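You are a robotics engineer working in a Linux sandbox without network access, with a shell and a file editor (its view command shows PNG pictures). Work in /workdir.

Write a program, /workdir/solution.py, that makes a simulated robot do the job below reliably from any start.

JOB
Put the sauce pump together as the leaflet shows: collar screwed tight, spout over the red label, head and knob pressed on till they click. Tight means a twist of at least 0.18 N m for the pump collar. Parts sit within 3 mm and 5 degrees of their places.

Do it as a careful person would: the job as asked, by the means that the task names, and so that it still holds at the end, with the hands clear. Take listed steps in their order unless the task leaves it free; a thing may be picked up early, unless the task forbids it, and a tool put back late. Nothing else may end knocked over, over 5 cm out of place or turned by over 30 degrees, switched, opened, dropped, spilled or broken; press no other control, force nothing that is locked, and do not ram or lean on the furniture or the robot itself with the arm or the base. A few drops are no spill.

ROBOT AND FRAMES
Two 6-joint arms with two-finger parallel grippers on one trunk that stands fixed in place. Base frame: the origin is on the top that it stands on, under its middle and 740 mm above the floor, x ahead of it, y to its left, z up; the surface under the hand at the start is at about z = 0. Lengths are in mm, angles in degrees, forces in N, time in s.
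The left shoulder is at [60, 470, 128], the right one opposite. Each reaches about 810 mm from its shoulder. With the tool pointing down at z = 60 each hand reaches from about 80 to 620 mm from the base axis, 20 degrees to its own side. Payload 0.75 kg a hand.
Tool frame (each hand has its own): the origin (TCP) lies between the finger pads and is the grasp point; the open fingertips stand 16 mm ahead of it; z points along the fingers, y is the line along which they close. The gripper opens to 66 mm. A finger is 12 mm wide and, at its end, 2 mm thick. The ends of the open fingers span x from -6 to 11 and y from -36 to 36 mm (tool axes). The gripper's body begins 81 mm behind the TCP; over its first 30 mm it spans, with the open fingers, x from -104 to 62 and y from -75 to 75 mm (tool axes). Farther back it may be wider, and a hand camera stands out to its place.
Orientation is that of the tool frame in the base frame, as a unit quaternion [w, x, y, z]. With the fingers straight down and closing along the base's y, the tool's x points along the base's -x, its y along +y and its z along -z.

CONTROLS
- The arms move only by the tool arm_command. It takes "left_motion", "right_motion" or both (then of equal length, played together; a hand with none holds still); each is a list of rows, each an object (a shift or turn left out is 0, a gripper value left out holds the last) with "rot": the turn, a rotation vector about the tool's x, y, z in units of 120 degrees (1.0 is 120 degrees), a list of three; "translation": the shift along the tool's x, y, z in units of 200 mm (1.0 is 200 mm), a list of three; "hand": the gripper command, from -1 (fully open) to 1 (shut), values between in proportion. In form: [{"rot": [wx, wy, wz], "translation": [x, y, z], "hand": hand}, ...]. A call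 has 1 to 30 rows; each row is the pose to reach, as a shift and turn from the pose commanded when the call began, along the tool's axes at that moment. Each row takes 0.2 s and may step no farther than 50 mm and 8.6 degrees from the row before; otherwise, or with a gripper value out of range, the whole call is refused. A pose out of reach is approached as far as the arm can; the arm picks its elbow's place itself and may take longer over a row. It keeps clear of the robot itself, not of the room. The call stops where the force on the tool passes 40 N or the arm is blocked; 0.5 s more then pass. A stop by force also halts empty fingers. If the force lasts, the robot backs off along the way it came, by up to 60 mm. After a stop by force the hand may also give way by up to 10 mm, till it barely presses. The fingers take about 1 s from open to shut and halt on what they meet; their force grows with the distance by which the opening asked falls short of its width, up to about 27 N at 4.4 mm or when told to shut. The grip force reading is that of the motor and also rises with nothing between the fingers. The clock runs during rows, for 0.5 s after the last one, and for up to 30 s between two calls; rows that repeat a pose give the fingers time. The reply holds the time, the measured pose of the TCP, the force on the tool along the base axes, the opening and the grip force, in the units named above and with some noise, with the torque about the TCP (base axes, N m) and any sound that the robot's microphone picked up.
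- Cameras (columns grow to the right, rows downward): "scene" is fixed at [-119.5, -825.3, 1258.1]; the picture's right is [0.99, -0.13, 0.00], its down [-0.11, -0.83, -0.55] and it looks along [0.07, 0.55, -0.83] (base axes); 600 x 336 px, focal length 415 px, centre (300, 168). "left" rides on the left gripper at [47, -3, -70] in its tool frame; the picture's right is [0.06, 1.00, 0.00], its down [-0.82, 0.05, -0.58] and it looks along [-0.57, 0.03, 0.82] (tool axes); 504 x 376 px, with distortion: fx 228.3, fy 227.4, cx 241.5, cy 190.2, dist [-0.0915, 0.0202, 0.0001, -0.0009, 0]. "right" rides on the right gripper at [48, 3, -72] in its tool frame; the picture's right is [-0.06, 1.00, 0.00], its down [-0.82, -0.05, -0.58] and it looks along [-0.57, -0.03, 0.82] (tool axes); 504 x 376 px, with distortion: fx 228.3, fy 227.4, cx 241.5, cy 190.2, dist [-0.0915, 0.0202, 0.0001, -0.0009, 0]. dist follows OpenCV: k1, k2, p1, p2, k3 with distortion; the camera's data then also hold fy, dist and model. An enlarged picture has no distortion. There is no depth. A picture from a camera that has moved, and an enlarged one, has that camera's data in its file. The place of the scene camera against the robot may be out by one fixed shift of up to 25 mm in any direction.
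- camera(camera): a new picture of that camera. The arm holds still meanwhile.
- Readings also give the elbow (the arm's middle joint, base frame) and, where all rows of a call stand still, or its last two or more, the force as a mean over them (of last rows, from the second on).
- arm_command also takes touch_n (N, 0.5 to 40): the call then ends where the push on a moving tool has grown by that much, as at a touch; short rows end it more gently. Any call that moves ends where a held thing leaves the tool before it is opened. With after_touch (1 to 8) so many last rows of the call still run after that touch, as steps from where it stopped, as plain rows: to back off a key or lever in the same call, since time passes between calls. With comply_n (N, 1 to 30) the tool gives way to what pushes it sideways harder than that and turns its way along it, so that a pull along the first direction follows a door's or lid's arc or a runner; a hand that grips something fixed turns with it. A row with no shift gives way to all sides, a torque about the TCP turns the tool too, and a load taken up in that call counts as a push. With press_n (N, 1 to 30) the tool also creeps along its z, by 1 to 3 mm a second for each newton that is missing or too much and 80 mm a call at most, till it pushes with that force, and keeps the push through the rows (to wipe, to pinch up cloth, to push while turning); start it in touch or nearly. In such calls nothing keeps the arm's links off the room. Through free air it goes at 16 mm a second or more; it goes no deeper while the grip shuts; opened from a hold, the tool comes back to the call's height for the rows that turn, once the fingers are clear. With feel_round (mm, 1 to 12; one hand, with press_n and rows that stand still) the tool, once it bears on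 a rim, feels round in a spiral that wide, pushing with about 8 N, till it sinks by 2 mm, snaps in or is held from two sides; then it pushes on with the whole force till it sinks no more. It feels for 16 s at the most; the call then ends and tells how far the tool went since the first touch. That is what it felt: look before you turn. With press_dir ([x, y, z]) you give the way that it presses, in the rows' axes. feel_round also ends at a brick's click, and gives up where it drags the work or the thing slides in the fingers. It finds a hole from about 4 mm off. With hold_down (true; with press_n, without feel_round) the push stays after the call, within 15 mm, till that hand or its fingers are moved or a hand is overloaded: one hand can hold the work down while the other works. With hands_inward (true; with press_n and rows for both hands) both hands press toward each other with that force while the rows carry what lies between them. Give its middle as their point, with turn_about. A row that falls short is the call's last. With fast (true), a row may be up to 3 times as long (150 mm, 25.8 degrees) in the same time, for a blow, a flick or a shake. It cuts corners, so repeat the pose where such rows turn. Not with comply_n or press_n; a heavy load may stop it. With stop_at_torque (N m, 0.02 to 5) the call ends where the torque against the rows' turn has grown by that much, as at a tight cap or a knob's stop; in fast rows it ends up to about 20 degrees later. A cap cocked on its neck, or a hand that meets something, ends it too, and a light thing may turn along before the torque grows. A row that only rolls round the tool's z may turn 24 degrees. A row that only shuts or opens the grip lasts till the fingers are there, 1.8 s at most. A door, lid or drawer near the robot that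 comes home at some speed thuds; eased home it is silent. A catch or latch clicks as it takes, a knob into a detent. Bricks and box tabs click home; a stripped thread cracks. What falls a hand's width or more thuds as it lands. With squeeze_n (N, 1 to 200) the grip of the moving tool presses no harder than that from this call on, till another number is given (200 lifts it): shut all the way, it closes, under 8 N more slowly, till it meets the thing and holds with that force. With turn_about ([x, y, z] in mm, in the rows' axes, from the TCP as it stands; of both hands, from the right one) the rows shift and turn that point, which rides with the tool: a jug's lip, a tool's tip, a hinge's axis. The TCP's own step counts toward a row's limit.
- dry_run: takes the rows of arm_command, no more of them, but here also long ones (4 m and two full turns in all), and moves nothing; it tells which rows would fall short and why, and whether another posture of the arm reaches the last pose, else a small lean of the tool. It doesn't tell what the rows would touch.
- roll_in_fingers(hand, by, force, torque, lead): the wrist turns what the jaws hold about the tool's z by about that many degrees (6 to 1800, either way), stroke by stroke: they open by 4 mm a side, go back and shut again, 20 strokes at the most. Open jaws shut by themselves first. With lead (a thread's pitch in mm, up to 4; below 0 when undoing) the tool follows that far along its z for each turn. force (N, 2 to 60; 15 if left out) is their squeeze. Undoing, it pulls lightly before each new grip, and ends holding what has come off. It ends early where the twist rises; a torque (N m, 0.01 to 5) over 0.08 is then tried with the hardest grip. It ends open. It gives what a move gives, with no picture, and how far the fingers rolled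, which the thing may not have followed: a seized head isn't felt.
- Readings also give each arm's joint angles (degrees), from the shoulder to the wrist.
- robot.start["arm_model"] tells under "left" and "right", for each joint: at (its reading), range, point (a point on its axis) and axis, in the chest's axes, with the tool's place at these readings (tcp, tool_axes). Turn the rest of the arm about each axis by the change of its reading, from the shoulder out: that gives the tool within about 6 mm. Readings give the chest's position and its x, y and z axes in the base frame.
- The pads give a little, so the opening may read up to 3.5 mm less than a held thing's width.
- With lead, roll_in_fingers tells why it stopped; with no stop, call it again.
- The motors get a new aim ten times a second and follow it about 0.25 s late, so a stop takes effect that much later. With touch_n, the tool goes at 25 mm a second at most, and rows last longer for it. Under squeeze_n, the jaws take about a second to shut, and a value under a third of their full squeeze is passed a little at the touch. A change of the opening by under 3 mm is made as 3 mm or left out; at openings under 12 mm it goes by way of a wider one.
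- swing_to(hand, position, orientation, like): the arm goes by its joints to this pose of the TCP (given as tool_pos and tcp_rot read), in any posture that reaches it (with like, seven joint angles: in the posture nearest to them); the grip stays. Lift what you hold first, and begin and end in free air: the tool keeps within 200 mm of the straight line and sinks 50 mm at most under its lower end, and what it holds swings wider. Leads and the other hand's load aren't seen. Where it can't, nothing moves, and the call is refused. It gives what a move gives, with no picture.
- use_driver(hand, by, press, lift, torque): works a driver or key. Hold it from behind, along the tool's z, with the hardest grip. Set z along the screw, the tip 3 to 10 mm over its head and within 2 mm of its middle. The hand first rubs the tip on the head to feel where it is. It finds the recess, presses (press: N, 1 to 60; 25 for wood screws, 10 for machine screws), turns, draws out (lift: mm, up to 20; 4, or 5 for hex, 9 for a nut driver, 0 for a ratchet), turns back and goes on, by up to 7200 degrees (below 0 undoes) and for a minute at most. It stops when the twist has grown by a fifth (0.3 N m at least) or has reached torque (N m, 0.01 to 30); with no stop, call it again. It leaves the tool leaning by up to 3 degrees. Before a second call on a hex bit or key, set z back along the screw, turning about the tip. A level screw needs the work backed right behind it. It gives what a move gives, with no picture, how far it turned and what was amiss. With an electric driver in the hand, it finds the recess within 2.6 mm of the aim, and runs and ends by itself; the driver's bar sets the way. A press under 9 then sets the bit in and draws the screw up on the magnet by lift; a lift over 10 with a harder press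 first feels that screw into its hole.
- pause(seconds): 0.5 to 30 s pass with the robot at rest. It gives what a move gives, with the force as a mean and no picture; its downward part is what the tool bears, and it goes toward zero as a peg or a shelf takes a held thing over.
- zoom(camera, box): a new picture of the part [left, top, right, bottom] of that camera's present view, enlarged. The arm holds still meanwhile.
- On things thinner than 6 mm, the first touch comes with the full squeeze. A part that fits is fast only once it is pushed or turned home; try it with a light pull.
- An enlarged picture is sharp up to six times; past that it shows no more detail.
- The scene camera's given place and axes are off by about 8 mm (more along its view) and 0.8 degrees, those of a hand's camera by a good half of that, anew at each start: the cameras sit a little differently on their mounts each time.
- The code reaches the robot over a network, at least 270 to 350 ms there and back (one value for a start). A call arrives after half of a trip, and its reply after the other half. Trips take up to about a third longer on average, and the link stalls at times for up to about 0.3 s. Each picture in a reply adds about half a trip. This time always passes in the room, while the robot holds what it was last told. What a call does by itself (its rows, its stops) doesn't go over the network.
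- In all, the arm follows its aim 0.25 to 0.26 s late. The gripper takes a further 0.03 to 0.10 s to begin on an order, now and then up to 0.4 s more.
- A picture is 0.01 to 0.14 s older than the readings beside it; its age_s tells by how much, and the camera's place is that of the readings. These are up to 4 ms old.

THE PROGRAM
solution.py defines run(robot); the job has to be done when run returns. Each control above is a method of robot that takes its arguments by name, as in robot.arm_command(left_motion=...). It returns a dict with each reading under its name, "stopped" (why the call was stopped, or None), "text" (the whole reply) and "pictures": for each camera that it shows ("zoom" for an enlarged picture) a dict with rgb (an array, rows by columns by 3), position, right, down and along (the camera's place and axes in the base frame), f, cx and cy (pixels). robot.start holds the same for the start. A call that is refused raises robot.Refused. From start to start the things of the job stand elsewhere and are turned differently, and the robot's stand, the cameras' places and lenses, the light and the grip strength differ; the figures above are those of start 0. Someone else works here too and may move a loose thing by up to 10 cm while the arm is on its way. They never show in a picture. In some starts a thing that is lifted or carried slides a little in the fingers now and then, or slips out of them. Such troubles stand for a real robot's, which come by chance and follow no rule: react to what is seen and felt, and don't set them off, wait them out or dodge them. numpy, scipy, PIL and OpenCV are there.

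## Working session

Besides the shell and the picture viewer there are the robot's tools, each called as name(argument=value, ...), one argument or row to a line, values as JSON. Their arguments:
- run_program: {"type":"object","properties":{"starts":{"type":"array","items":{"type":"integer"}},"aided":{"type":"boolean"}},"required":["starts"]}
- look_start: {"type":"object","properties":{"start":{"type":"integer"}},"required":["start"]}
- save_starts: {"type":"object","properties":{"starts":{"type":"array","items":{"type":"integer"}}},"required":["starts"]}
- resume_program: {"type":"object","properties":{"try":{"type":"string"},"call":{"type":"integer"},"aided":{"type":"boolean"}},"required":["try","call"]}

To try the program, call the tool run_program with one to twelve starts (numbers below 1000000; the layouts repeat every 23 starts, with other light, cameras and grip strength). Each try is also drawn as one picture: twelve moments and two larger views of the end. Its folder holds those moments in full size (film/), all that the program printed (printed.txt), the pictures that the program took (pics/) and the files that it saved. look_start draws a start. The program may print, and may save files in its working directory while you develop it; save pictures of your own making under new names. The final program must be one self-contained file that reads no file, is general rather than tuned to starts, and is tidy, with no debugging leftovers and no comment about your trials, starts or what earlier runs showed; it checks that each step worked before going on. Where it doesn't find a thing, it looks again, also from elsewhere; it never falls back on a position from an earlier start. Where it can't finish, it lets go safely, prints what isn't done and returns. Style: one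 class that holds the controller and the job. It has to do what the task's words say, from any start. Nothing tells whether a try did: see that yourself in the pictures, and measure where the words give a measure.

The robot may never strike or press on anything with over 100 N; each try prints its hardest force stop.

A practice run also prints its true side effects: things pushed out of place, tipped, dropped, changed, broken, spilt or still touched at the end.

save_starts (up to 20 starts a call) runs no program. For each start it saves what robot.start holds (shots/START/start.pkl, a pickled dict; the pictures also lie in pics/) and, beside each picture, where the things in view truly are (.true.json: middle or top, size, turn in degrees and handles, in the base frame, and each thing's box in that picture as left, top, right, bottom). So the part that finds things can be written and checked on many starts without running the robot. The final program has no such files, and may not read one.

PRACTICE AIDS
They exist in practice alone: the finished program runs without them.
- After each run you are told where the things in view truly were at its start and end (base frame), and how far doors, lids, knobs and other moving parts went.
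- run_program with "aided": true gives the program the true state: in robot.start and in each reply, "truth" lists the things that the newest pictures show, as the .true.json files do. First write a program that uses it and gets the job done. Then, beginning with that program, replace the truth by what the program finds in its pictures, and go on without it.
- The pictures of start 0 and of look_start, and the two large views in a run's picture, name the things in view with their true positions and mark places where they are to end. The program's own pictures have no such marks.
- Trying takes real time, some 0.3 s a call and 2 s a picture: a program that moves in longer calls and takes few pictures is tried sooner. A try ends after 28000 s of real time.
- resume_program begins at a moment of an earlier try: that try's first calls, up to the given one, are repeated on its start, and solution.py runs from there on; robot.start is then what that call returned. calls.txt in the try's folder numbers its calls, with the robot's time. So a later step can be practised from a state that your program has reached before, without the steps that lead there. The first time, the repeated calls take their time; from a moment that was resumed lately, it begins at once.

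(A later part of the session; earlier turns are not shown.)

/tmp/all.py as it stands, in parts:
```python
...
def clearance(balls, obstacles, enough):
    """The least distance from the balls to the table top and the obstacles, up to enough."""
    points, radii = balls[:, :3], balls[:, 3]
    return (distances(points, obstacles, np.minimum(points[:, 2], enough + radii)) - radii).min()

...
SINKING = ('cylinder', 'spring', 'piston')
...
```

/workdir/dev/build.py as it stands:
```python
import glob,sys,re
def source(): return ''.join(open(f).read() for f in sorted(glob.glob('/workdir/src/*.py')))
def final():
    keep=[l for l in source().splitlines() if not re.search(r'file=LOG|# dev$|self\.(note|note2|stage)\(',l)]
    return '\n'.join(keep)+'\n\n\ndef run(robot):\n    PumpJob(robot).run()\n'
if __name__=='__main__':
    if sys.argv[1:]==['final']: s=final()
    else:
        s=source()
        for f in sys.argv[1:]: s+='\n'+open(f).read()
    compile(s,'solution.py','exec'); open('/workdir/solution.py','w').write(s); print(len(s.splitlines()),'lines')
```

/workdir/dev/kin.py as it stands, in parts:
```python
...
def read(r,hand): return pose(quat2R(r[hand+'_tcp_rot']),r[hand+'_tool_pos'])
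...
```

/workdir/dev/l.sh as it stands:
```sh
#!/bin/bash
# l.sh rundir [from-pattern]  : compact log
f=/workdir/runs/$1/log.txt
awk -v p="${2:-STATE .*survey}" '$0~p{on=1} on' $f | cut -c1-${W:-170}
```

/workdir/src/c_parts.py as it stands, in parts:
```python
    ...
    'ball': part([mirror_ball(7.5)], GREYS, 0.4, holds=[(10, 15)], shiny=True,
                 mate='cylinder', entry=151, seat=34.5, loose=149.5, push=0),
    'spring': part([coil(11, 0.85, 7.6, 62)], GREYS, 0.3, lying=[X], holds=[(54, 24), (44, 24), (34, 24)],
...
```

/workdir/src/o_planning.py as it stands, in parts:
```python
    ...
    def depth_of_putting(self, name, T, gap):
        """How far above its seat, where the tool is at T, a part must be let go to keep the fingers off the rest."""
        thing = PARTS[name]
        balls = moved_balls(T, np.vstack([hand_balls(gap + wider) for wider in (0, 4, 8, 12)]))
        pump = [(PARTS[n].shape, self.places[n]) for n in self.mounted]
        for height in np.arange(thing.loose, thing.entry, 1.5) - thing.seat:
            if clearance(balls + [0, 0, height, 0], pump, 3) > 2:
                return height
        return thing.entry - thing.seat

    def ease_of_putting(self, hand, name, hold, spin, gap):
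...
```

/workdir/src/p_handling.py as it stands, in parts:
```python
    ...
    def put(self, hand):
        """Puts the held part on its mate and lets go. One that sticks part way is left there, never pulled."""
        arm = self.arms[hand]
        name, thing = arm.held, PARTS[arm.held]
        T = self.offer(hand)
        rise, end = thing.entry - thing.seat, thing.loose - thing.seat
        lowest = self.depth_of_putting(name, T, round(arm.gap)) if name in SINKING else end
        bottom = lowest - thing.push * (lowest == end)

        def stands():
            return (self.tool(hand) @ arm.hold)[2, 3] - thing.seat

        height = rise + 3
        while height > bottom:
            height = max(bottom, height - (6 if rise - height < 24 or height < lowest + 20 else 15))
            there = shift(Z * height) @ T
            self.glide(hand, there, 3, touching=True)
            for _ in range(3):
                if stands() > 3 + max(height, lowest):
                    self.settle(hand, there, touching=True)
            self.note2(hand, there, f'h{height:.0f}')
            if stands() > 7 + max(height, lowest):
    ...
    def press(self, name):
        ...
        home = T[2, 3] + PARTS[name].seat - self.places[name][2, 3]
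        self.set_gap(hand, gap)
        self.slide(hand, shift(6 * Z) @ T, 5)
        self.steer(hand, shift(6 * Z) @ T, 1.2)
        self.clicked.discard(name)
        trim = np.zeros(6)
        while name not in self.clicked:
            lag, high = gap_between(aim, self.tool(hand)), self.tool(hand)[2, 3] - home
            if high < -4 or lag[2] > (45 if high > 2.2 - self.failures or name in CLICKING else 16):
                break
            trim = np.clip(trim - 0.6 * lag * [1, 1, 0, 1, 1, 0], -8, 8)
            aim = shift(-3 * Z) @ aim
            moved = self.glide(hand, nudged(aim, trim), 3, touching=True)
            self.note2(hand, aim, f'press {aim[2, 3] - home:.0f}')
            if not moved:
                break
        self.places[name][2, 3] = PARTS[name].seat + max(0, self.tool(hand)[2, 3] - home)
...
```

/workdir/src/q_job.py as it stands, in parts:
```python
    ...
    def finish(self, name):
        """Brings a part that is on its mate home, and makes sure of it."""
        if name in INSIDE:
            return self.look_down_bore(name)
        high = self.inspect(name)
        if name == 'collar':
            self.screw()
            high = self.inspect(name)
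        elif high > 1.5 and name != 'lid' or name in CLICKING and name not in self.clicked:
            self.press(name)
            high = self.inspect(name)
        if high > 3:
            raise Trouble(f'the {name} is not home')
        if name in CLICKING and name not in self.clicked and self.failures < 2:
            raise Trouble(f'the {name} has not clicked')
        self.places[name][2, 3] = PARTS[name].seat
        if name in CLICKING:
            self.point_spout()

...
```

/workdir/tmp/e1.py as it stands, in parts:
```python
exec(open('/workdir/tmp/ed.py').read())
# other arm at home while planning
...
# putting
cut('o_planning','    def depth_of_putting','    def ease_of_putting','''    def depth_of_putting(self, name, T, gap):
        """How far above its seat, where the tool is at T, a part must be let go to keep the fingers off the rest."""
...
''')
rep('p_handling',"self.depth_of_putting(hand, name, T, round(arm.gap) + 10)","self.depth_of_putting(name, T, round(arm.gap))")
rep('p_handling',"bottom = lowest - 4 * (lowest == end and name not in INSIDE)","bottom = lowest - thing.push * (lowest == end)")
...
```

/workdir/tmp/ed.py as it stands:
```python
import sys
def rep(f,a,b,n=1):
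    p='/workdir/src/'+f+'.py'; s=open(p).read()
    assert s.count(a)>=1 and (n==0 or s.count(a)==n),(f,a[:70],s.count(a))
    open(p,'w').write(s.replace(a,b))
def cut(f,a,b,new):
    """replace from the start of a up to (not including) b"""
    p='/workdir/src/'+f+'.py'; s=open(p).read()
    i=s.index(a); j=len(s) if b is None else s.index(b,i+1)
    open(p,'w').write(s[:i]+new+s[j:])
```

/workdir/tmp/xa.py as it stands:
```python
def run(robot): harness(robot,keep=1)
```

```bash
cd /workdir && export W=170; dev/l.sh 034_start55 'grip ring' | sed -n 14,52p; echo ======55k; dev/l.sh 034_start55 'grip knob' | head -24
```

```text
  steer left 1.2 [1.9, 0.4]
  st h43 509 lag [-0.2  1.  -2.5  0.4  0.2  0. ] F [-0.4, 0.3, -1.7] M [-0.06, -0.12, 0.02] gap 26.3  []
  st h37 510 lag [-0.2 -0.6  0.1 -0.   0.1 -0. ] F [2.1, -8.6, 3.5] M [0.14, -0.03, 0.01] gap 26.3  []
  st h31 511 lag [-0.2 -0.3  0.8 -0.1  0.   0.1] F [1.7, -6.9, 1.6] M [0.13, -0.08, 0.07] gap 26.3  []
  st h25 515 lag [-0.5  0.7  3.6 -0.3 -0.2  0.1] F [-0.3, -0.8, 1.2] M [0.05, 0.07, -0.01] gap 26.3  []
  st h19 519 lag [-0.2  0.1  6.3 -0.8 -0.3 -0.1] F [1.9, -5.4, 5.1] M [0.1, 0.11, -0.01] gap 26.3  []
  st h13 523 lag [-0.5  0.5 10.1 -1.2 -0.4  0.2] F [-1.1, 3.2, 4.8] M [-0.04, 0.01, -0.05] gap 26.3  []
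  fit 524 ring left 0.61/0.61 292 moved [ 0.  -0.  -0.1  0.2 -0.2  0. ] tilt 1.2 vs truth [-2.4  1.4  1. ] 2
  fit 532 lid left 0.85/0.85 182 moved [ 0.3  0.1  0.8 -0.  -0.1 -0.1] tilt 0.1 vs truth [-1.7  1.4  0.3] 0
  fit 533 ring left 0.68/0.68 363 moved [-0.5 -0.4 22.9 -1.1  0.1 -0. ] tilt 1.1 vs truth [-2.3  2.   0.9] 2
  fit 534 ring left 0.67/0.67 352 moved [-0.5 -0.4 15.3 -1.1  0.  -0. ] tilt 1.1 vs truth [-2.2  2.   0.9] 2
  fit 535 ring left 0.72/0.72 333 moved [-0.4 -0.4  7.5 -0.2  0.   0. ] tilt 0.2 vs truth [-2.2  2.   0.8] 2
  fit 536 ring left 0.71/0.71 322 moved [-0.4 -0.4  0.1 -0.3 -0.  -0. ] tilt 0.3 vs truth [-2.2  2.   1. ] 2
inspect ring [-0.4 -0.5 22.8] 0.2
  fit 540 ring left 0.74/0.74 275 moved [-0.6 -0.2  0.3 -0.2 -0.  -0. ] tilt 0.2 vs truth [-2.4  2.2  1.1] 2
  steer left 1.2 [0.6]
  st press 20 543 lag [ 0.3 -0.8  5.  -0.8 -0.2 -0.1] F [1.6, -7.4, 6.5] M [0.07, -0.1, 0.02] gap 20.5  []
  st press 17 544 lag [ 0.3 -0.5  7.6 -0.7 -0.3 -0.1] F [-0.5, 3.8, 2.2] M [-0.15, -0.04, -0.06] gap 20.5  []
  st press 14 545 lag [ 0.5 -0.8 10.7 -0.6 -0.3  0. ] F [0.3, -0.9, 7.2] M [-0.08, -0.02, -0.01] gap 20.5  []
  st press 11 546 lag [ 0.3 -0.8 12.5 -0.6 -0.1  0. ] F [0.3, -1.2, 8.6] M [-0.11, -0.09, -0.01] gap 20.5  []
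  st press 8 547 lag [ 0.2 -0.3 13.2 -0.5 -0.1 -0. ] F [1.5, -2.7, 11.4] M [0.09, -0.01, -0.01] gap 20.5  []
  st press 5 548 lag [-0.  -0.3 13.  -0.4  0.  -0. ] F [2.7, -9.3, 13.6] M [0.13, 0.02, -0.03] gap 20.5  []
  st press 2 549 lag [-0.  -0.3 14.2 -0.2 -0.1  0. ] F [1.1, -1.4, 8.7] M [-0.18, -0.14, 0.0] gap 20.5  []
  st press -1 550 lag [ 0.2 -0.2 13.8  0.3  0.   0. ] F [0.2, -0.5, 7.0] M [0.05, 0.03, -0.04] gap 20.5  []
  st press -4 551 lag [ 0.2 -0.5 13.3  0.1  0.  -0.2] F [3.0, -9.4, 13.4] M [0.08, -0.05, -0.01] gap 20.5  []
  st press -7 552 lag [ 0.1 -0.3 12.6  0.  -0.1  0.1] F [1.5, -7.0, 10.1] M [0.08, -0.03, 0.1] gap 20.5  []
  st press -10 553 lag [ 0.3 -0.2 13.2 -0.1  0.  -0.2] F [0.1, -2.7, 9.5] M [0.08, -0.02, 0.02] gap 20.5  []
  st press -13 554 lag [ 0.5 -0.4 15.6 -0.5 -0.1 -0.1] F [0.9, -4.2, 13.9] M [-0.05, -0.13, -0.01] gap 20.5  []
  st press -16 555 lag [ 0.4 -0.3 18.6 -0.6 -0.1 -0.1] F [2.1, -6.8, 17.0] M [0.12, -0.16, -0.05] gap 20.5  []
  st press -19 556 lag [ 0.3 -0.2 21.6 -0.5 -0.4  0. ] F [0.0, 3.4, 14.2] M [-0.06, -0.25, -0.04] gap 20.5  []
  st press -22 557 lag [ 0.4 -0.2 24.5 -0.6 -0.3 -0.1] F [1.1, -3.7, 19.1] M [0.2, -0.31, -0.03] gap 20.5  []
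  st press -25 558 lag [ 0.4 -0.2 27.5 -0.6 -0.3 -0.1] F [0.6, -1.8, 22.1] M [0.31, -0.35, -0.03] gap 20.5  []
  st press -28 559 lag [ 0.4 -0.2 30.5 -0.6 -0.3 -0.1] F [1.0, -3.1, 24.0] M [0.27, -0.44, 0.01] gap 20.5  []
  st press -31 560 lag [ 0.5 -0.2 33.5 -0.6 -0.1 -0.1] F [0.8, -0.1, 25.6] M [0.25, -0.5, 0.03] gap 20.5  []
  st press -34 561 lag [ 0.5 -0.3 36.5 -0.5 -0.1 -0.1] F [-0.1, 3.5, 28.0] M [0.33, -0.47, 0.0] gap 20.5  []
stopped stopped in row 16 (left hand): the force on the tool passed its limit at 40 N (the readings are from after the stop); the commanded pose is now the measured one
  st press -37 562 lag [ 0.5 -0.2 39.7 -0.5 -0.4  0. ] F [0.0, -2.4, 1.5] M [0.06, 0.09, -0.03] gap 20.5 stopped in row 16 (left hand): the force on the tool passed its l
  fit 569 lid left 0.76/0.76 176 moved [ 0.5  0.2  0.7 -0.1 -0.1 -0.1] tilt 0.1 vs truth [-1.8  1.5  0.2] 0
  fit 570 ring left 0.68/0.68 277 moved [-0.7  0.8  1.   0.2  0.1 -0. ] tilt 0.2 vs truth [-2.6  2.3  1. ] 0
======55k
grip knob right (-15, 10, 0) 58 0.85 
  fit 650 knob right 0.07/0.00 156 moved [-0.7 -4.1 -0.   0.   0.   0. ] tilt 0.0 vs truth [ 49.3 -26.4  -0. ] 0
TROUBLE the knob is not where it was 
cpu 163 mem 365
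STATE 650_trouble call 650
  fit 655 board scene 0.75/0.75 494 moved [-4.7  3.1 -0.1 -0.  -0.2  1.2] tilt 0.2 vs truth [-1.2  0.6 -0.6] 0
  fit 656 mat scene 0.83/0.83 308 moved [-1.8 -0.8  0.2  0.  -0.  -0.1] tilt 0.1
  fit 657 lid scene 0.53/0.53 388 moved [-0.2  0.3  0.1 -0.1  0.2 -0. ] tilt 0.2 vs truth [-1.7  0.1 -0.4] 0
  fit 658 lid scene 0.54/0.54 409 moved [-0.1 65.3  0.1 -0.1  0.2 -0. ] tilt 0.2 vs truth [-1.6  0.2 -0.4] 0
  fit 659 lid scene 0.52/0.52 382 moved [ -0.1 -64.7   0.1  -0.1   0.2  -0. ] tilt 0.2 vs truth [-1.6  0.2 -0.4] 0
  fit 660 lid scene 0.52/0.52 421 moved [64.7  0.3  0.1 -0.1  0.2  0. ] tilt 0.2 vs truth [-1.8  0.2 -0.4] 0
  fit 661 lid scene 0.42/0.42 380 moved [65.2 65.3  0.4 -0.   0.4  0.1] tilt 0.4 vs truth [-1.3  0.2 -0.1] 0
  fit 662 lid scene 0.45/0.45 416 moved [ 65.  -64.6   0.3  -0.1   0.3   0. ] tilt 0.3 vs truth [-1.5  0.2 -0.2] 0
  fit 663 lid scene 0.53/0.53 372 moved [-65.    0.3   0.2  -0.1   0.2  -0. ] tilt 0.2 vs truth [-1.5  0.2 -0.3] 0
  fit 664 lid scene 0.48/0.48 379 moved [-64.8  65.4   0.4  -0.1   0.3   0. ] tilt 0.3 vs truth [-1.3  0.2 -0.1] 0
  fit 665 lid scene 0.54/0.54 347 moved [-65.1 -64.7   0.2  -0.    0.2  -0. ] tilt 0.2 vs truth [-1.5  0.2 -0.3] 0
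  fit 684 knob scene 0.78/0.78 122 moved [-0.1  0.2 -0.1  0.  -0.1 -0. ] tilt 0.1 vs truth [-3.5 -0.1 -0.1] 0
grip knob right (15, 10, 0) 58 1.11 
  fit 689 knob right 0.71/0.71 214 moved [1.7 0.2 0.  0.  0.  0. ] tilt 0.1 vs truth [-1.7  0.2  0. ] 0
  fit 691 knob right 0.74/0.74 251 moved [-0.1  0.1  0.2  0.  -0.   0. ] tilt 0.1 vs truth [-1.8  0.2  0.2] 0
  steer right 2 [2.1, 0.3]
  steer right 1.5 [2.4, 2.7, 1.3]
at grip [-0.74 -1.09 -0.37 -0.16  0.12  0.24]
gap 36.4 38 29.6
```

```bash
cd /workdir && python3 - <<'E'
exec(open('/workdir/tmp/ed.py').read())
rep('c_parts',"entry=151, seat=34.5, loose=149.5, push=0","entry=152, seat=34.5, loose=154, push=0")
rep('o_planning','''        for height in np.arange(thing.loose, thing.entry, 1.5) - thing.seat:
            if clearance(balls + [0, 0, height, 0], pump, 3) > 2:
                return height
        return thing.entry - thing.seat
''','''        heights = np.arange(thing.loose, max(thing.entry, thing.loose + 10), 1.5) - thing.seat
        return next((high for high in heights if clearance(balls + [0, 0, high, 0], pump, 5) > 4), heights[-1])
''')
rep('p_handling',"if name in SINKING else end","if thing.mate == 'cylinder' or name in SINKING else end")
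rep('p_handling',"        height = rise + 3\n","        height = max(rise + 3, bottom + 1)\n")
rep('p_handling',"45 if high > 2.2 - self.failures or","45 if high > 3.5 - 2 * self.failures or")
rep('q_job',"        if high > 3:\n","        if high > (3 if self.failures else 2.2):\n")
E
sed -n '/def put/,/def spin_of/p' src/p_handling.py | head -20; grep -h '^inspect' runs/034*/log.txt | awk '{print $2}' | sort | uniq -c | head -0; python3 - <<'E'
import re,glob,collections
last=collections.defaultdict(list)
for f in glob.glob('/workdir/runs/034*/log.txt')+glob.glob('/workdir/runs/029*/log.txt'):
    cur={}
    for l in open(f):
        m=re.match(r'inspect (\w+) \[(.*)\]',l)
        if m: cur[m.group(1)]=float(m.group(2).split()[2])
    for k,v in cur.items(): last[k].append(v)
for k,v in last.items(): print(k,v)
E
```

```text
    def put(self, hand):
        """Puts the held part on its mate and lets go. One that sticks part way is left there, never pulled."""
        arm = self.arms[hand]
        name, thing = arm.held, PARTS[arm.held]
        T = self.offer(hand)
        rise, end = thing.entry - thing.seat, thing.loose - thing.seat
        lowest = self.depth_of_putting(name, T, round(arm.gap)) if thing.mate == 'cylinder' or name in SINKING else end
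        bottom = lowest - thing.push * (lowest == end)

        def stands():
            return (self.tool(hand) @ arm.hold)[2, 3] - thing.seat

        height = max(rise + 3, bottom + 1)
        while height > bottom:
            height = max(bottom, height - (6 if rise - height < 24 or height < lowest + 20 else 15))
            there = shift(Z * height) @ T
            self.glide(hand, there, 3, touching=True)
            for _ in range(3):
                if stands() > 3 + max(height, lowest):
                    self.settle(hand, there, touching=True)
lid [0.3, 0.7, 0.0, 0.3, 0.2, 0.5, 0.0, 0.3, 0.7, -0.0, 0.8]
cylinder [0.2, 0.0, -0.1, -0.1, 0.2, -0.4, -0.6, 0.9, 4.4, -0.4, -0.4]
piston [1.1, 4.5, 0.3, -0.7, 0.2, 0.2, 0.8, 1.2]
collar [0.1, 0.1, 0.6, 0.7, -0.3, 0.3, 0.6]
ring [1.0, 0.9, 0.8, 1.0, 0.4, 1.4, 1.1]
head [1.0, -0.5, 0.6, 0.6, -0.6, 0.3, -0.2]
knob [0.5, 0.2, 1.5, -0.3, 0.1, 0.7]
```

```bash
cd /workdir && awk '$1>"20:02" && $1<"20:50"' tmp/mon.txt | sort -k5 -n | tail -2; awk '$1>"20:02" && $1<"20:50"' tmp/mon.txt | awk 'NR%4==0' | cut -d' ' -f1,2,5 | tr '\n' ';'; python3 dev/build.py dev/dbg.py tmp/xa.py && cp solution.py tmp/sol_035.py; df -h /workdir | tail -1
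```

```text
20:19:33 0.33 1.19 1.67 2155 1829
20:18:33 0.30 1.36 1.75 2193 1790
20:05:33 1.78 1765;20:09:33 5.82 2038;20:13:33 1.92 2103;20:17:33 0.36 2117;20:21:33 0.52 1877;20:25:33 0.16 1866;20:29:33 0.20 1871;20:33:33 0.15 1877;20:37:33 0.44 1910;20:41:33 0.52 1941;20:45:34 0.33 367;2166 lines
/dev/vda        252G  5.9G   76G   8% /
```

run_program(
  starts=[71,72,56,57,61,62,63,64,65,66],
  aided=true,
)

```text
start 71: the program ran to its end; ended at 2016 s after 917 calls; force stops 0; side effects: none; picture: runs/035_start71/film.png
truly, at the start (base frame, mm): sauce crock middle [179.0, -17.0, 60.0], turned 67.0 degrees; crock lid middle [-107.0, -191.0, 23.0], turned 40.0 degrees; pump cylinder middle [166.0, 172.0, 72.0], turned 157.0 degrees; valve ball middle [299.0, 117.0, 16.0], turned -1.0 degrees; pump spring middle [26.0, 258.0, 31.0], turned -117.0 degrees; pump piston middle [175.0, 371.0, 43.0], turned 51.0 degrees; portion ring middle [232.0, 147.0, 15.0], turned 45.0 degrees; pump collar middle [-173.0, -410.0, 13.0], turned 113.0 degrees; spout head middle [297.0, 188.0, 23.0], turned -118.0 degrees; pump knob middle [243.0, -140.0, 9.0], turned 170.0 degrees; glass cloth middle [397.0, 453.0, 24.0], its own corners [[373.0, 357.0, 13.0], [314.0, 478.0, 1.0], [406.0, 472.0, 58.0], [549.0, 420.0, 2.0]], 25% lying open; blue peg board middle [276.0, 191.0, 27.0], turned 45.0 degrees
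truly, at the end (base frame, mm): sauce crock middle [177.0, -16.0, 60.0], turned 60.0 degrees; crock lid middle [177.0, -16.0, 127.0], turned 60.0 degrees; pump cylinder middle [177.0, -17.0, 87.0], turned 2.0 degrees; valve ball middle [177.0, -17.0, 42.0], turned 11.0 degrees; pump piston middle [177.0, -16.0, 158.0], turned -134.0 degrees; portion ring middle [177.0, -17.0, 162.0], turned 73.0 degrees; pump collar middle [177.0, -16.0, 142.0], turned 124.0 degrees; spout head middle [203.0, -32.0, 208.0], turned 59.0 degrees; pump knob middle [177.0, -17.0, 228.0], turned -9.0 degrees; glass cloth middle [397.0, 453.0, 24.0], its own corners [[373.0, 357.0, 13.0], [314.0, 478.0, 1.0], [406.0, 472.0, 58.0], [549.0, 420.0, 2.0]], 25% lying open; blue peg board middle [277.0, 194.0, 27.0], turned 45.0 degrees
The pump is put together.

start 72: the program ran to its end; ended at 1434 s after 779 calls; force stops 0; side effects: none; picture: runs/035_start72/film.png
truly, at the start (base frame, mm): sauce crock middle [88.0, -110.0, 60.0], turned 50.0 degrees; crock lid middle [-206.0, -235.0, 23.0], turned 43.0 degrees; pump cylinder middle [320.0, -52.0, 64.0], turned -15.0 degrees; valve ball middle [212.0, 25.0, 23.0], turned 45.0 degrees; pump piston middle [189.0, 347.0, 43.0], turned -176.0 degrees; portion ring middle [235.0, 63.0, 15.0], turned -108.0 degrees; pump collar middle [-78.0, -319.0, 21.0], turned 109.0 degrees; spout head middle [266.0, 127.0, 28.0], turned 45.0 degrees; pump knob middle [-64.0, -146.0, 9.0], turned 10.0 degrees; blue peg board middle [205.0, 120.0, 27.0], turned 45.0 degrees; glass cloth middle [326.0, 383.0, 24.0], its own corners [[303.0, 286.0, 13.0], [243.0, 407.0, 1.0], [336.0, 401.0, 58.0], [478.0, 349.0, 2.0]],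 25% lying open
truly, at the end (base frame, mm): sauce crock middle [88.0, -111.0, 60.0], turned 50.0 degrees; crock lid middle [87.0, -111.0, 127.0], turned 50.0 degrees; pump cylinder middle [87.0, -111.0, 87.0], turned 72.0 degrees; valve ball middle [87.0, -111.0, 42.0], turned -47.0 degrees; pump spring middle [71.0, 131.0, 20.0], turned 133.0 degrees; pump piston middle [87.0, -111.0, 96.0], turned 108.0 degrees; portion ring middle [236.0, 63.0, 15.0], turned -108.0 degrees; pump collar middle [-78.0, -319.0, 21.0], turned 109.0 degrees; spout head middle [266.0, 127.0, 28.0], turned 45.0 degrees; pump knob middle [-64.0, -146.0, 9.0], turned 10.0 degrees; glass cloth middle [324.0, 384.0, 23.0], its own corners [[293.0, 289.0, 16.0], [243.0, 407.0, 1.0], [334.0, 401.0, 58.0], [478.0, 349.0, 2.0]], 25% lying open
Given up: the piston is nowhere to be seen.
Not done: piston, collar, ring, head, knob

start 56: the program ran to its end; ended at 1449 s after 745 calls; force stops 0; side effects: none; picture: runs/035_start56/film.png
truly, at the start (base frame, mm): sauce crock middle [159.0, 30.0, 60.0], turned 48.0 degrees; crock lid middle [-161.0, -201.0, 23.0], turned 61.0 degrees; pump cylinder middle [80.0, 297.0, 64.0], turned -159.0 degrees; valve ball middle [283.0, 96.0, 23.0], turned 45.0 degrees; pump spring middle [78.0, 168.0, 31.0], turned 156.0 degrees; pump piston middle [235.0, 312.0, 51.0], turned 19.0 degrees; portion ring middle [305.0, 147.0, 15.0], turned -67.0 degrees; pump collar middle [63.0, -123.0, 13.0], turned 35.0 degrees; spout head middle [284.0, 253.0, 18.0], turned 60.0 degrees; pump knob middle [-53.0, -239.0, 17.0], turned -29.0 degrees; blue peg board middle [276.0, 191.0, 27.0], turned 45.0 degrees; glass cloth middle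 [397.0, 453.0, 24.0], its own corners [[373.0, 357.0, 13.0], [314.0, 478.0, 1.0], [406.0, 472.0, 58.0], [549.0, 420.0, 2.0]], 25% lying open
truly, at the end (base frame, mm): sauce crock middle [160.0, 27.0, 60.0], turned 44.0 degrees; crock lid middle [160.0, 27.0, 127.0], turned 45.0 degrees; pump cylinder middle [160.0, 27.0, 87.0], turned -159.0 degrees; valve ball middle [160.0, 27.0, 42.0], turned -14.0 degrees; pump spring middle [160.0, 27.0, 90.0], turned 69.0 degrees; pump piston middle [160.0, 27.0, 158.0], turned -74.0 degrees; portion ring middle [160.0, 27.0, 162.0], turned -13.0 degrees; pump collar middle [160.0, 27.0, 142.0], turned 148.0 degrees; spout head middle [281.0, 271.0, 18.0], turned 49.0 degrees; pump knob middle [-53.0, -239.0, 17.0], turned -29.0 degrees; glass cloth middle [397.0, 453.0, 24.0], its own corners [[373.0, 357.0, 13.0], [314.0, 478.0, 1.0], [406.0, 472.0, 58.0], [549.0, 420.0, 2.0]], 25% lying open; blue peg board middle [272.0, 195.0, 27.0], turned 46.0 degrees
Given up: the fingers missed the head.
Not done: head, knob

start 57: the program ran to its end; ended at 1319 s after 696 calls; force stops 6, the hardest at 47 N; side effects: none; picture: runs/035_start57/film.png
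truly, at the start (base frame, mm): sauce crock middle [165.0, 71.0, 60.0], turned 40.0 degrees; crock lid middle [-144.0, -184.0, 23.0], turned 46.0 degrees; pump cylinder middle [382.0, 362.0, 64.0], turned -32.0 degrees; valve ball middle [318.0, 132.0, 23.0], turned 45.0 degrees; pump spring middle [100.0, 243.0, 31.0], turned 116.0 degrees; pump piston middle [42.0, 290.0, 43.0], turned 104.0 degrees; portion ring middle [348.0, 157.0, 15.0], turned -40.0 degrees; pump collar middle [12.0, -218.0, 21.0], turned -114.0 degrees; spout head middle [372.0, 233.0, 28.0], turned 45.0 degrees; pump knob middle [-106.0, -336.0, 17.0], turned -153.0 degrees; glass cloth middle [432.0, 489.0, 24.0], its own corners [[409.0, 392.0, 13.0], [349.0, 513.0, 1.0], [442.0, 507.0, 58.0], [584.0, 455.0, 2.0]], 25% lying open; blue peg board middle [311.0, 226.0, 27.0], turned 45.0 degrees
truly, at the end (base frame, mm): sauce crock middle [164.0, 69.0, 60.0], turned 37.0 degrees; crock lid middle [164.0, 69.0, 127.0], turned 37.0 degrees; pump cylinder middle [164.0, 69.0, 87.0], turned -145.0 degrees; valve ball middle [164.0, 69.0, 42.0], turned -96.0 degrees; pump piston middle [164.0, 69.0, 158.0], turned -129.0 degrees; portion ring middle [322.0, 212.0, 15.0], turned 175.0 degrees; pump collar middle [164.0, 69.0, 142.0], turned 33.0 degrees; spout head middle [376.0, 244.0, 16.0], turned -99.0 degrees; pump knob middle [-106.0, -336.0, 17.0], turned -153.0 degrees; glass cloth middle [432.0, 489.0, 24.0], its own corners [[409.0, 392.0, 13.0], [349.0, 513.0, 1.0], [442.0, 507.0, 58.0], [584.0, 455.0, 2.0]], 25% lying open; blue peg board middle [333.0, 159.0, 27.0], turned 41.0 degrees
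Given up: the left hand does not get to its place.
Not done: ring, head, knob

start 61: the program ran to its end; ended at 1773 s after 765 calls; force stops 0; side effects: none; picture: runs/035_start61/film.png
truly, at the start (base frame, mm): sauce crock middle [185.0, -41.0, 60.0], turned -132.0 degrees; crock lid middle [-162.0, -203.0, 23.0], turned 51.0 degrees; pump cylinder middle [27.0, 128.0, 64.0], turned 135.0 degrees; valve ball middle [359.0, 129.0, 16.0], turned 64.0 degrees; pump spring middle [92.0, 94.0, 31.0], turned 26.0 degrees; pump piston middle [300.0, 8.0, 43.0], turned -123.0 degrees; portion ring middle [320.0, 153.0, 15.0], turned 132.0 degrees; pump collar middle [107.0, -176.0, 13.0], turned 108.0 degrees; spout head middle [291.0, 226.0, 18.0], turned 36.0 degrees; pump knob middle [-159.0, -379.0, 9.0], turned -8.0 degrees; blue peg board middle [276.0, 191.0, 27.0], turned 45.0 degrees; glass cloth middle [397.0, 453.0, 24.0], its own corners [[373.0, 357.0, 13.0], [314.0, 478.0, 1.0], [406.0, 472.0, 58.0], [549.0, 420.0, 2.0]], 25% lying open
truly, at the end (base frame, mm): sauce crock middle [185.0, -39.0, 60.0], turned -131.0 degrees; crock lid middle [185.0, -39.0, 127.0], turned 49.0 degrees; pump cylinder middle [185.0, -39.0, 87.0], turned -101.0 degrees; valve ball middle [185.0, -39.0, 42.0], turned 66.0 degrees; pump spring middle [184.0, -38.0, 90.0], turned -86.0 degrees; portion ring middle [185.0, -39.0, 163.0], turned -162.0 degrees; pump collar middle [185.0, -39.0, 142.0], turned -2.0 degrees; spout head middle [161.0, -20.0, 208.0], turned -129.0 degrees; pump knob middle [184.0, -39.0, 228.0], turned -79.0 degrees; glass cloth middle [397.0, 453.0, 24.0], its own corners [[373.0, 357.0, 13.0], [314.0, 478.0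, 1.0], [406.0, 472.0, 58.0], [549.0, 420.0, 2.0]], 25% lying open; blue peg board middle [276.0, 191.0, 27.0], turned 45.0 degrees
The pump is put together.

start 62: the program ran to its end; ended at 1551 s after 705 calls; force stops 0; side effects: none; picture: runs/035_start62/film.png
truly, at the start (base frame, mm): sauce crock middle [166.0, 11.0, 60.0], turned 45.0 degrees; crock lid middle [-154.0, -201.0, 23.0], turned 16.0 degrees; pump cylinder middle [80.0, 265.0, 64.0], turned -103.0 degrees; valve ball middle [283.0, 96.0, 23.0], turned 45.0 degrees; pump spring middle [96.0, -114.0, 31.0], turned 100.0 degrees; pump piston middle [68.0, 135.0, 43.0], turned 166.0 degrees; portion ring middle [232.0, 147.0, 15.0], turned 45.0 degrees; pump collar middle [-200.0, -354.0, 21.0], turned 90.0 degrees; spout head middle [326.0, 180.0, 18.0], turned -3.0 degrees; pump knob middle [120.0, -179.0, 9.0], turned 14.0 degrees; glass cloth middle [397.0, 453.0, 24.0], its own corners [[373.0, 357.0, 13.0], [314.0, 478.0, 1.0], [406.0, 472.0, 58.0], [549.0, 420.0, 2.0]], 25% lying open; blue peg board middle [276.0, 191.0, 27.0], turned 45.0 degrees
truly, at the end (base frame, mm): sauce crock middle [165.0, 12.0, 60.0], turned 39.0 degrees; crock lid middle [165.0, 13.0, 127.0], turned 39.0 degrees; pump cylinder middle [165.0, 14.0, 87.0], turned -141.0 degrees; valve ball middle [165.0, 14.0, 42.0], turned 94.0 degrees; pump piston middle [165.0, 13.0, 158.0], turned 87.0 degrees; portion ring middle [165.0, 13.0, 162.0], turned -36.0 degrees; pump collar middle [165.0, 13.0, 142.0], turned 154.0 degrees; spout head middle [184.0, -10.0, 208.0], turned 39.0 degrees; pump knob middle [165.0, 13.0, 228.0], turned -68.0 degrees; glass cloth middle [397.0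, 453.0, 24.0], its own corners [[373.0, 357.0, 13.0], [314.0, 478.0, 1.0], [406.0, 472.0, 58.0], [549.0, 420.0, 2.0]], 25% lying open; blue peg board middle [275.0, 191.0, 27.0], turned 45.0 degrees
The pump is put together.

start 63: the program ran to its end; ended at 1822 s after 876 calls; force stops 0; side effects: none; picture: runs/035_start63/film.png
truly, at the start (base frame, mm): sauce crock middle [90.0, -115.0, 60.0], turned 139.0 degrees; crock lid middle [-240.0, -296.0, 23.0], turned 54.0 degrees; pump cylinder middle [286.0, 178.0, 72.0], turned -64.0 degrees; pump spring middle [96.0, 227.0, 12.0], turned -134.0 degrees; portion ring middle [163.0, 83.0, 15.0], turned 45.0 degrees; pump collar middle [-133.0, -368.0, 21.0], turned -61.0 degrees; spout head middle [230.0, 144.0, 18.0], turned -34.0 degrees; pump knob middle [-69.0, -203.0, 9.0], turned -128.0 degrees; glass cloth middle [326.0, 383.0, 24.0], its own corners [[303.0, 286.0, 13.0], [243.0, 407.0, 1.0], [336.0, 401.0, 58.0], [478.0, 349.0, 2.0]], 25% lying open; blue peg board middle [208.0, 126.0, 27.0], turned 45.0 degrees
truly, at the end (base frame, mm): sauce crock middle [90.0, -114.0, 60.0], turned 136.0 degrees; crock lid middle [90.0, -114.0, 127.0], turned 137.0 degrees; pump cylinder middle [91.0, -114.0, 87.0], turned 169.0 degrees; valve ball middle [91.0, -114.0, 42.0], turned -8.0 degrees; pump spring middle [91.0, -114.0, 90.0], turned 139.0 degrees; pump piston middle [90.0, -114.0, 158.0], turned -161.0 degrees; portion ring middle [90.0, -114.0, 162.0], turned 152.0 degrees; pump collar middle [90.0, -114.0, 142.0], turned -76.0 degrees; spout head middle [112.0, -92.0, 208.0], turned 136.0 degrees; pump knob middle [90.0, -114.0, 228.0], turned -33.0 degrees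; glass cloth middle [326.0, 383.0, 24.0], its own corners [[303.0, 286.0, 13.0], [243.0, 407.0, 1.0], [336.0, 401.0, 58.0], [478.0, 349.0, 2.0]], 25% lying open
The pump is put together.

start 64: the program ran to its end; ended at 1882 s after 816 calls; force stops 1, the hardest at 40 N; side effects: none; picture: runs/035_start64/film.png
truly, at the start (base frame, mm): sauce crock middle [168.0, 12.0, 60.0], turned 37.0 degrees; crock lid middle [-131.0, -147.0, 23.0], turned 44.0 degrees; pump cylinder middle [75.0, 131.0, 64.0], turned 42.0 degrees; valve ball middle [305.0, 157.0, 16.0], turned 31.0 degrees; pump spring middle [240.0, 110.0, 12.0], turned -47.0 degrees; pump piston middle [405.0, 87.0, 43.0], turned 159.0 degrees; portion ring middle [267.0, 182.0, 15.0], turned 45.0 degrees; pump collar middle [50.0, -143.0, 13.0], turned -50.0 degrees; spout head middle [283.0, 249.0, 18.0], turned 35.0 degrees; pump knob middle [-17.0, -316.0, 9.0], turned 149.0 degrees; blue peg board middle [311.0, 226.0, 27.0], turned 45.0 degrees; glass cloth middle [432.0, 489.0, 24.0], its own corners [[409.0, 392.0, 13.0], [349.0, 513.0, 1.0], [442.0, 507.0, 58.0], [584.0, 455.0, 2.0]], 25% lying open
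truly, at the end (base frame, mm): sauce crock middle [168.0, 12.0, 60.0], turned 36.0 degrees; crock lid middle [167.0, 13.0, 127.0], turned 36.0 degrees; pump cylinder middle [167.0, 13.0, 87.0], turned 154.0 degrees; valve ball middle [167.0, 13.0, 42.0], turned -138.0 degrees; pump spring middle [167.0, 13.0, 90.0], turned 34.0 degrees; pump piston middle [167.0, 13.0, 158.0], turned 75.0 degrees; portion ring middle [167.0, 13.0, 162.0], turned -54.0 degrees; pump collar middle [167.0, 13.0, 142.0], turned 12.0 degrees; spout head middle [185.0, -12.0, 208.0], turned 35.0 degrees; pump knob middle [168.0, 13.0, 228.0], turned 128.0 degrees; glass cloth middle [432.0, 489.0, 24.0], its own corners [[409.0, 392.0, 13.0], [349.0, 513.0, 1.0], [442.0, 507.0, 58.0], [584.0, 455.0, 2.0]], 25% lying open; blue peg board middle [311.0, 226.0, 27.0], turned 45.0 degrees
The pump is put together.

start 65: the program ran to its end; ended at 1522 s after 711 calls; force stops 0; side effects: none; picture: runs/035_start65/film.png
truly, at the start (base frame, mm): sauce crock middle [202.0, 56.0, 60.0], turned 47.0 degrees; crock lid middle [-124.0, -195.0, 23.0], turned 26.0 degrees; pump cylinder middle [423.0, 230.0, 72.0], turned 53.0 degrees; valve ball middle [315.0, 151.0, 16.0], turned 64.0 degrees; pump spring middle [323.0, 360.0, 39.0], turned 163.0 degrees; pump piston middle [50.0, 79.0, 43.0], turned -45.0 degrees; portion ring middle [281.0, 179.0, 15.0], turned 42.0 degrees; pump collar middle [220.0, -135.0, 13.0], turned 105.0 degrees; spout head middle [360.0, 197.0, 18.0], turned -61.0 degrees; pump knob middle [136.0, -67.0, 9.0], turned -61.0 degrees; glass cloth middle [432.0, 489.0, 24.0], its own corners [[409.0, 392.0, 13.0], [349.0, 513.0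, 1.0], [442.0, 507.0, 58.0], [584.0, 455.0, 2.0]], 25% lying open; blue peg board middle [327.0, 221.0, 27.0], turned 42.0 degrees
truly, at the end (base frame, mm): sauce crock middle [202.0, 56.0, 60.0], turned 47.0 degrees; crock lid middle [202.0, 55.0, 127.0], turned 47.0 degrees; pump cylinder middle [202.0, 55.0, 87.0], turned -118.0 degrees; valve ball middle [202.0, 55.0, 42.0], turned -121.0 degrees; pump spring middle [202.0, 56.0, 90.0], turned 96.0 degrees; pump piston middle [202.0, 55.0, 158.0], turned -118.0 degrees; portion ring middle [202.0, 55.0, 162.0], turned -56.0 degrees; pump collar middle [202.0, 55.0, 142.0], turned -124.0 degrees; spout head middle [225.0, 35.0, 208.0], turned 47.0 degrees; pump knob middle [202.0, 56.0, 228.0], turned -117.0 degrees; glass cloth middle [432.0, 489.0, 24.0], its own corners [[409.0, 392.0, 13.0], [349.0, 513.0, 1.0], [442.0, 507.0, 58.0], [584.0, 455.0, 2.0]], 25% lying open; blue peg board middle [327.0, 220.0, 27.0], turned 42.0 degrees
The pump is put together.

start 66: the program ran to its end; ended at 851 s after 434 calls; force stops 0; side effects: sauce pump piston is still touched; picture: runs/035_start66/film.png
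truly, at the start (base frame, mm): sauce crock middle [231.0, 35.0, 60.0], turned 25.0 degrees; crock lid middle [-83.0, -153.0, 23.0], turned 47.0 degrees; pump cylinder middle [116.0, 220.0, 64.0], turned 130.0 degrees; valve ball middle [372.0, 190.0, 16.0], turned 140.0 degrees; pump spring middle [161.0, 171.0, 31.0], turned 1.0 degrees; pump piston middle [471.0, 373.0, 10.0], turned -35.0 degrees; portion ring middle [303.0, 218.0, 15.0], turned 45.0 degrees; pump collar middle [-48.0, -340.0, 18.0], turned 112.0 degrees; spout head middle [342.0, 267.0, 18.0], turned 5.0 degrees; pump knob middle [77.0, 72.0, 9.0], turned -82.0 degrees; glass cloth middle [468.0, 524.0, 24.0], its own corners [[444.0, 428.0, 13.0], [384.0, 549.0, 1.0], [477.0, 543.0, 58.0], [620.0, 490.0, 2.0]], 25% lying open; blue peg board middle [346.0, 262.0, 27.0], turned 45.0 degrees
truly, at the end (base frame, mm): sauce crock middle [231.0, 35.0, 60.0], turned 25.0 degrees; crock lid middle [232.0, 36.0, 127.0], turned -155.0 degrees; pump cylinder middle [232.0, 36.0, 87.0], turned -85.0 degrees; valve ball middle [232.0, 36.0, 42.0], turned 35.0 degrees; pump spring middle [233.0, 36.0, 90.0], turned -65.0 degrees; pump piston middle [230.0, 37.0, 214.0], turned -152.0 degrees; portion ring middle [303.0, 218.0, 15.0], turned 45.0 degrees; pump collar middle [-48.0, -340.0, 18.0], turned 112.0 degrees; spout head middle [342.0, 267.0, 18.0], turned 5.0 degrees; pump knob middle [77.0, 72.0, 9.0], turned -82.0 degrees; blue peg board middle [346.0, 262.0, 27.0], turned 45.0 degrees; blue lid board middle [-52.0, -182.0, 8.0], turned 47.0 degrees
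Given up: the cylinder is not where it was.
Given up: there is no place to set the piston down.
Not done: piston, collar, ring, head, knob
```

```bash
cd /workdir; python3 dev/s.py 035 | sed -E 's/stopped stopped in row [0-9]+ //; s/the force on the tool passed its limit at/F/; s/\(the readings[^;]*//' ; awk '$1>"20:50" && $1<"22:50"' tmp/mon.txt | sort -k5 -n | tail -1
```

```text
035_start56 cpu 187 mem 356 lid R (0,21,0) 64 0.96; cylinder L (15,127,0) 59 0.87; 
   (left hand): the held thing left the tool; the commanded pose is now the measured one; 
   !! the left hand was stopped  @212; cylinder L (15,127,0) 59 1.01; ball L (0,10,0) 35 0.89; spring L (0,54,0) 44 0.96; piston L (0,64,0) 34 0.98; collar R (0,15,0) 66.0 0.84; scr left -315 0.0; ring L (0,10.5,0) 48 0.97; 
   !! the ring is not where it was  @549; ring L (0,10.5,0) 48 1.16; head L (60,38.5,0) 30 0.52; 
   !! the fingers missed the head  @640; head L (45,38.5,0) 30 0.5; 
   !! the fingers missed the head  @656; head L (-60,38.5,0) 30 0.58; 
   !! the fingers missed the head  @673; head L (45,38.5,0) 30 0.69; 
   !! the fingers missed the head  @688; head L (60,38.5,0) 30 0.77; 
   !! the fingers missed the head  @703; head L (-60,38.5,3.5) 30 0.71; head L (60,38.5,0) 30 0.73; 
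   !! the fingers missed the head  @728; head L (60,38.5,0) 30 0.66; 
   !! the fingers missed the head  @743; END
035_start57 cpu 205 mem 398 ERR piston [-19.6  10.2 -32.8]; lid R (-15,21,0) 64 0.86; cylinder L (0,127,0) 59 0.94; ball L (0,10,0) 35 0.97; ball L (-15,10,0) 35 0.87; spring L (0,54,0) 44 0.96; piston L (-90,44,3.5) 34 0.31; 
   !! the piston is not where it was  @368; piston L (0,64,0) 34 1.04; collar R (-15,15,0) 66.0 0.84; scr left -315 0.0; ring L (0,10.5,0) 48 0.97; 
   !! the ring is not where it was  @561; ring L (15,14,3.5) 48 0.47; 
   (left hand): F 40 N ; 
   !! the left hand does not get to its place  @609; ring L (15,14,3.5) 48 0.5; 
   (left hand): F 47 N ; 
   !! the left hand does not get to its place  @624; ring L (15,10.5,0) 48 0.52; 
   (left hand): F 41 N ; 
   !! the left hand was stopped  @636; ring L (15,14,3.5) 48 0.33; 
   (left hand): F 40 N ; 
   !! the left hand does not get to its place  @655; ring L (0,14,3.5) 38 0.55; ring L (-15,14,0) 48 0.96; 
   (left hand): F 44 N ; 
   !! the left hand does not get to its place  @678; ring L (0,14,0) 48 0.62; 
   (left hand): F 43 N ; 
   !! the left hand does not get to its place  @693; END
035_start61 cpu 169 mem 312 lid R (0,21,0) 64 0.96; cylinder L (30,127,0) 59 0.78; ball L (0,10,0) 35 0.95; spring L (15,54,0) 44 0.86; piston R (0,64,0) 34 0.98; collar R (0,15,0) 66.0 0.96; scr right -315 0.0; ring L (-15,10.5,0) 48 0.82; head L (60,6,0) 48 0.49; sp57.2; sp-1.8; knob R (0,10,0) 58 0.95; 
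   !! the knob is not where it was  @655; knob R (0,10,0) 58 1.09; sp-2.0; END
035_start62 cpu 171 mem 320 lid R (0,21,0) 64 0.94; cylinder L (15,127,0) 59 0.9; ball L (0,10,0) 35 0.98; spring R (0,54,0) 44 0.96; piston L (0,64,0) 34 0.96; collar R (0,15,0) 66.0 0.94; scr right -315 0.0; ring L (0,10.5,0) 48 0.97; head L (-75,6,0) 48 0.5; sp0.5; knob R (-15,10,0) 58 0.86; sp0.2; END
035_start63 cpu 229 mem 399 lid R (0,21,0) 64 0.94; cylinder L (45,127,0) 59 0.69; ball R (0,10,0) 35 0.97; spring L (75,54,0) 44 0.57; piston R (0,64,0) 34 0.96; collar R (0,15,0) 66.0 0.97; scr right -315 0.0; ring R (0,10.5,0) 48 0.96; head R (-45,38.5,0) 30 0.48; 
   !! the fingers missed the head  @690; head R (-45,38.5,0) 30 0.54; 
   !! the fingers missed the head  @712; head L (60,38.5,0) 30 0.58; sp14.8; sp0.2; knob R (0,10,0) 58 0.95; sp0.6; END
035_start64 cpu 188 mem 346 lid R (0,21,0) 64 0.95; cylinder L (15,127,0) 59 0.87; ball L (0,10,0) 35 0.94; spring L (-60,54,0) 44 0.61; piston L (0,64,0) 34 0.98; 
   (left hand): F 40 N ; 
   !! the piston is not home  @385; collar R (0,15,0) 66.0 0.96; scr right -315 0.0; ring L (0,10.5,0) 48 0.95; head L (60,38.5,0) 30 0.52; sp1.0; knob R (-15,10,0) 58 0.86; sp0.9; END
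035_start65 cpu 187 mem 370 lid R (-15,21,0) 64 0.87; cylinder L (15,127,0) 59 0.86; ball L (0,10,0) 35 0.94; ball L (-15,10,0) 35 0.85; spring L (0,54,0) 44 0.99; piston L (0,64,0) 34 0.96; collar R (15,15,0) 66.0 0.86; scr left -315 0.0; ring L (0,10.5,0) 48 0.97; head L (-45,6,0) 48 0.57; sp0.2; knob L (0,10,0) 58 0.84; sp0.1; END
035_start66 cpu 163 mem 366 lid R (0,21,0) 64 0.92; cylinder L (15,127,0) 59 0.86; ball L (0,10,0) 35 0.98; spring L (0,54,0) 44 0.97; piston L (-60,64,0) 34 0.6; piston L (60,64,0) 34 0.62; piston L (-75,64,0) 34 0.55; piston L (75,64,0) 34 0.56; 
   !! the cylinder is not where it was  @365; 
   !! the cylinder is not where it was  @376; 
   !! the cylinder is not where it was  @387; 
   !! there is no place to set the piston down  @395; 
   !! the cylinder is not where it was  @401; 
   !! there is no place to set the piston down  @409; 
   !! the cylinder is not where it was  @415; 
   !! there is no place to set the piston down  @416; 
   !! there is no place to set the piston down  @419; 
   !! there is no place to set the piston down  @422; 
   !! there is no place to set the piston down  @425; 
   !! there is no place to set the piston down  @428; 
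   !! there is no place to set the piston down  @431; 
   !! there is no place to set the piston down  @434; END
035_start71 cpu 203 mem 378 lid R (0,21,0) 64 0.96; cylinder L (15,127,0) 59 0.86; ball L (0,10,0) 35 0.93; ball L (0,10,0) 35 0.75; spring L (0,54,0) 44 0.88; 
   !! the spring would not go in  @393; piston L (15,64,0) 34 0.86; collar R (-15,15,0) 66.0 0.79; scr right -315 0.0; ring L (-15,10.5,0) 48 0.83; head L (75,6,0) 48 0.51; sp0.7; knob R (-15,10,0) 58 0.86; sp0.9; END
035_start72 cpu 253 mem 410 lid R (0,21,0) 64 0.95; cylinder R (0,127,0) 59 0.97; ball R (0,10,0) 35 0.97; spring R (0,54,0) 44 0.97; piston L (30,64,0) 34 0.77; 
   !! the left hand does not get to its place  @506; 
   !! the left hand does not get to its place  @519; 
   !! the left hand does not get to its place  @533; 
   !! the left hand does not get to its place  @548; 
   !! the left hand does not get to its place  @561; piston L (30,54,0) 34 1.19; 
   !! the piston is not to be seen on the cylinder  @628; 
   !! the piston is nowhere to be seen  @777; END
21:08:35 1.14 2.20 3.08 2974 1010
```

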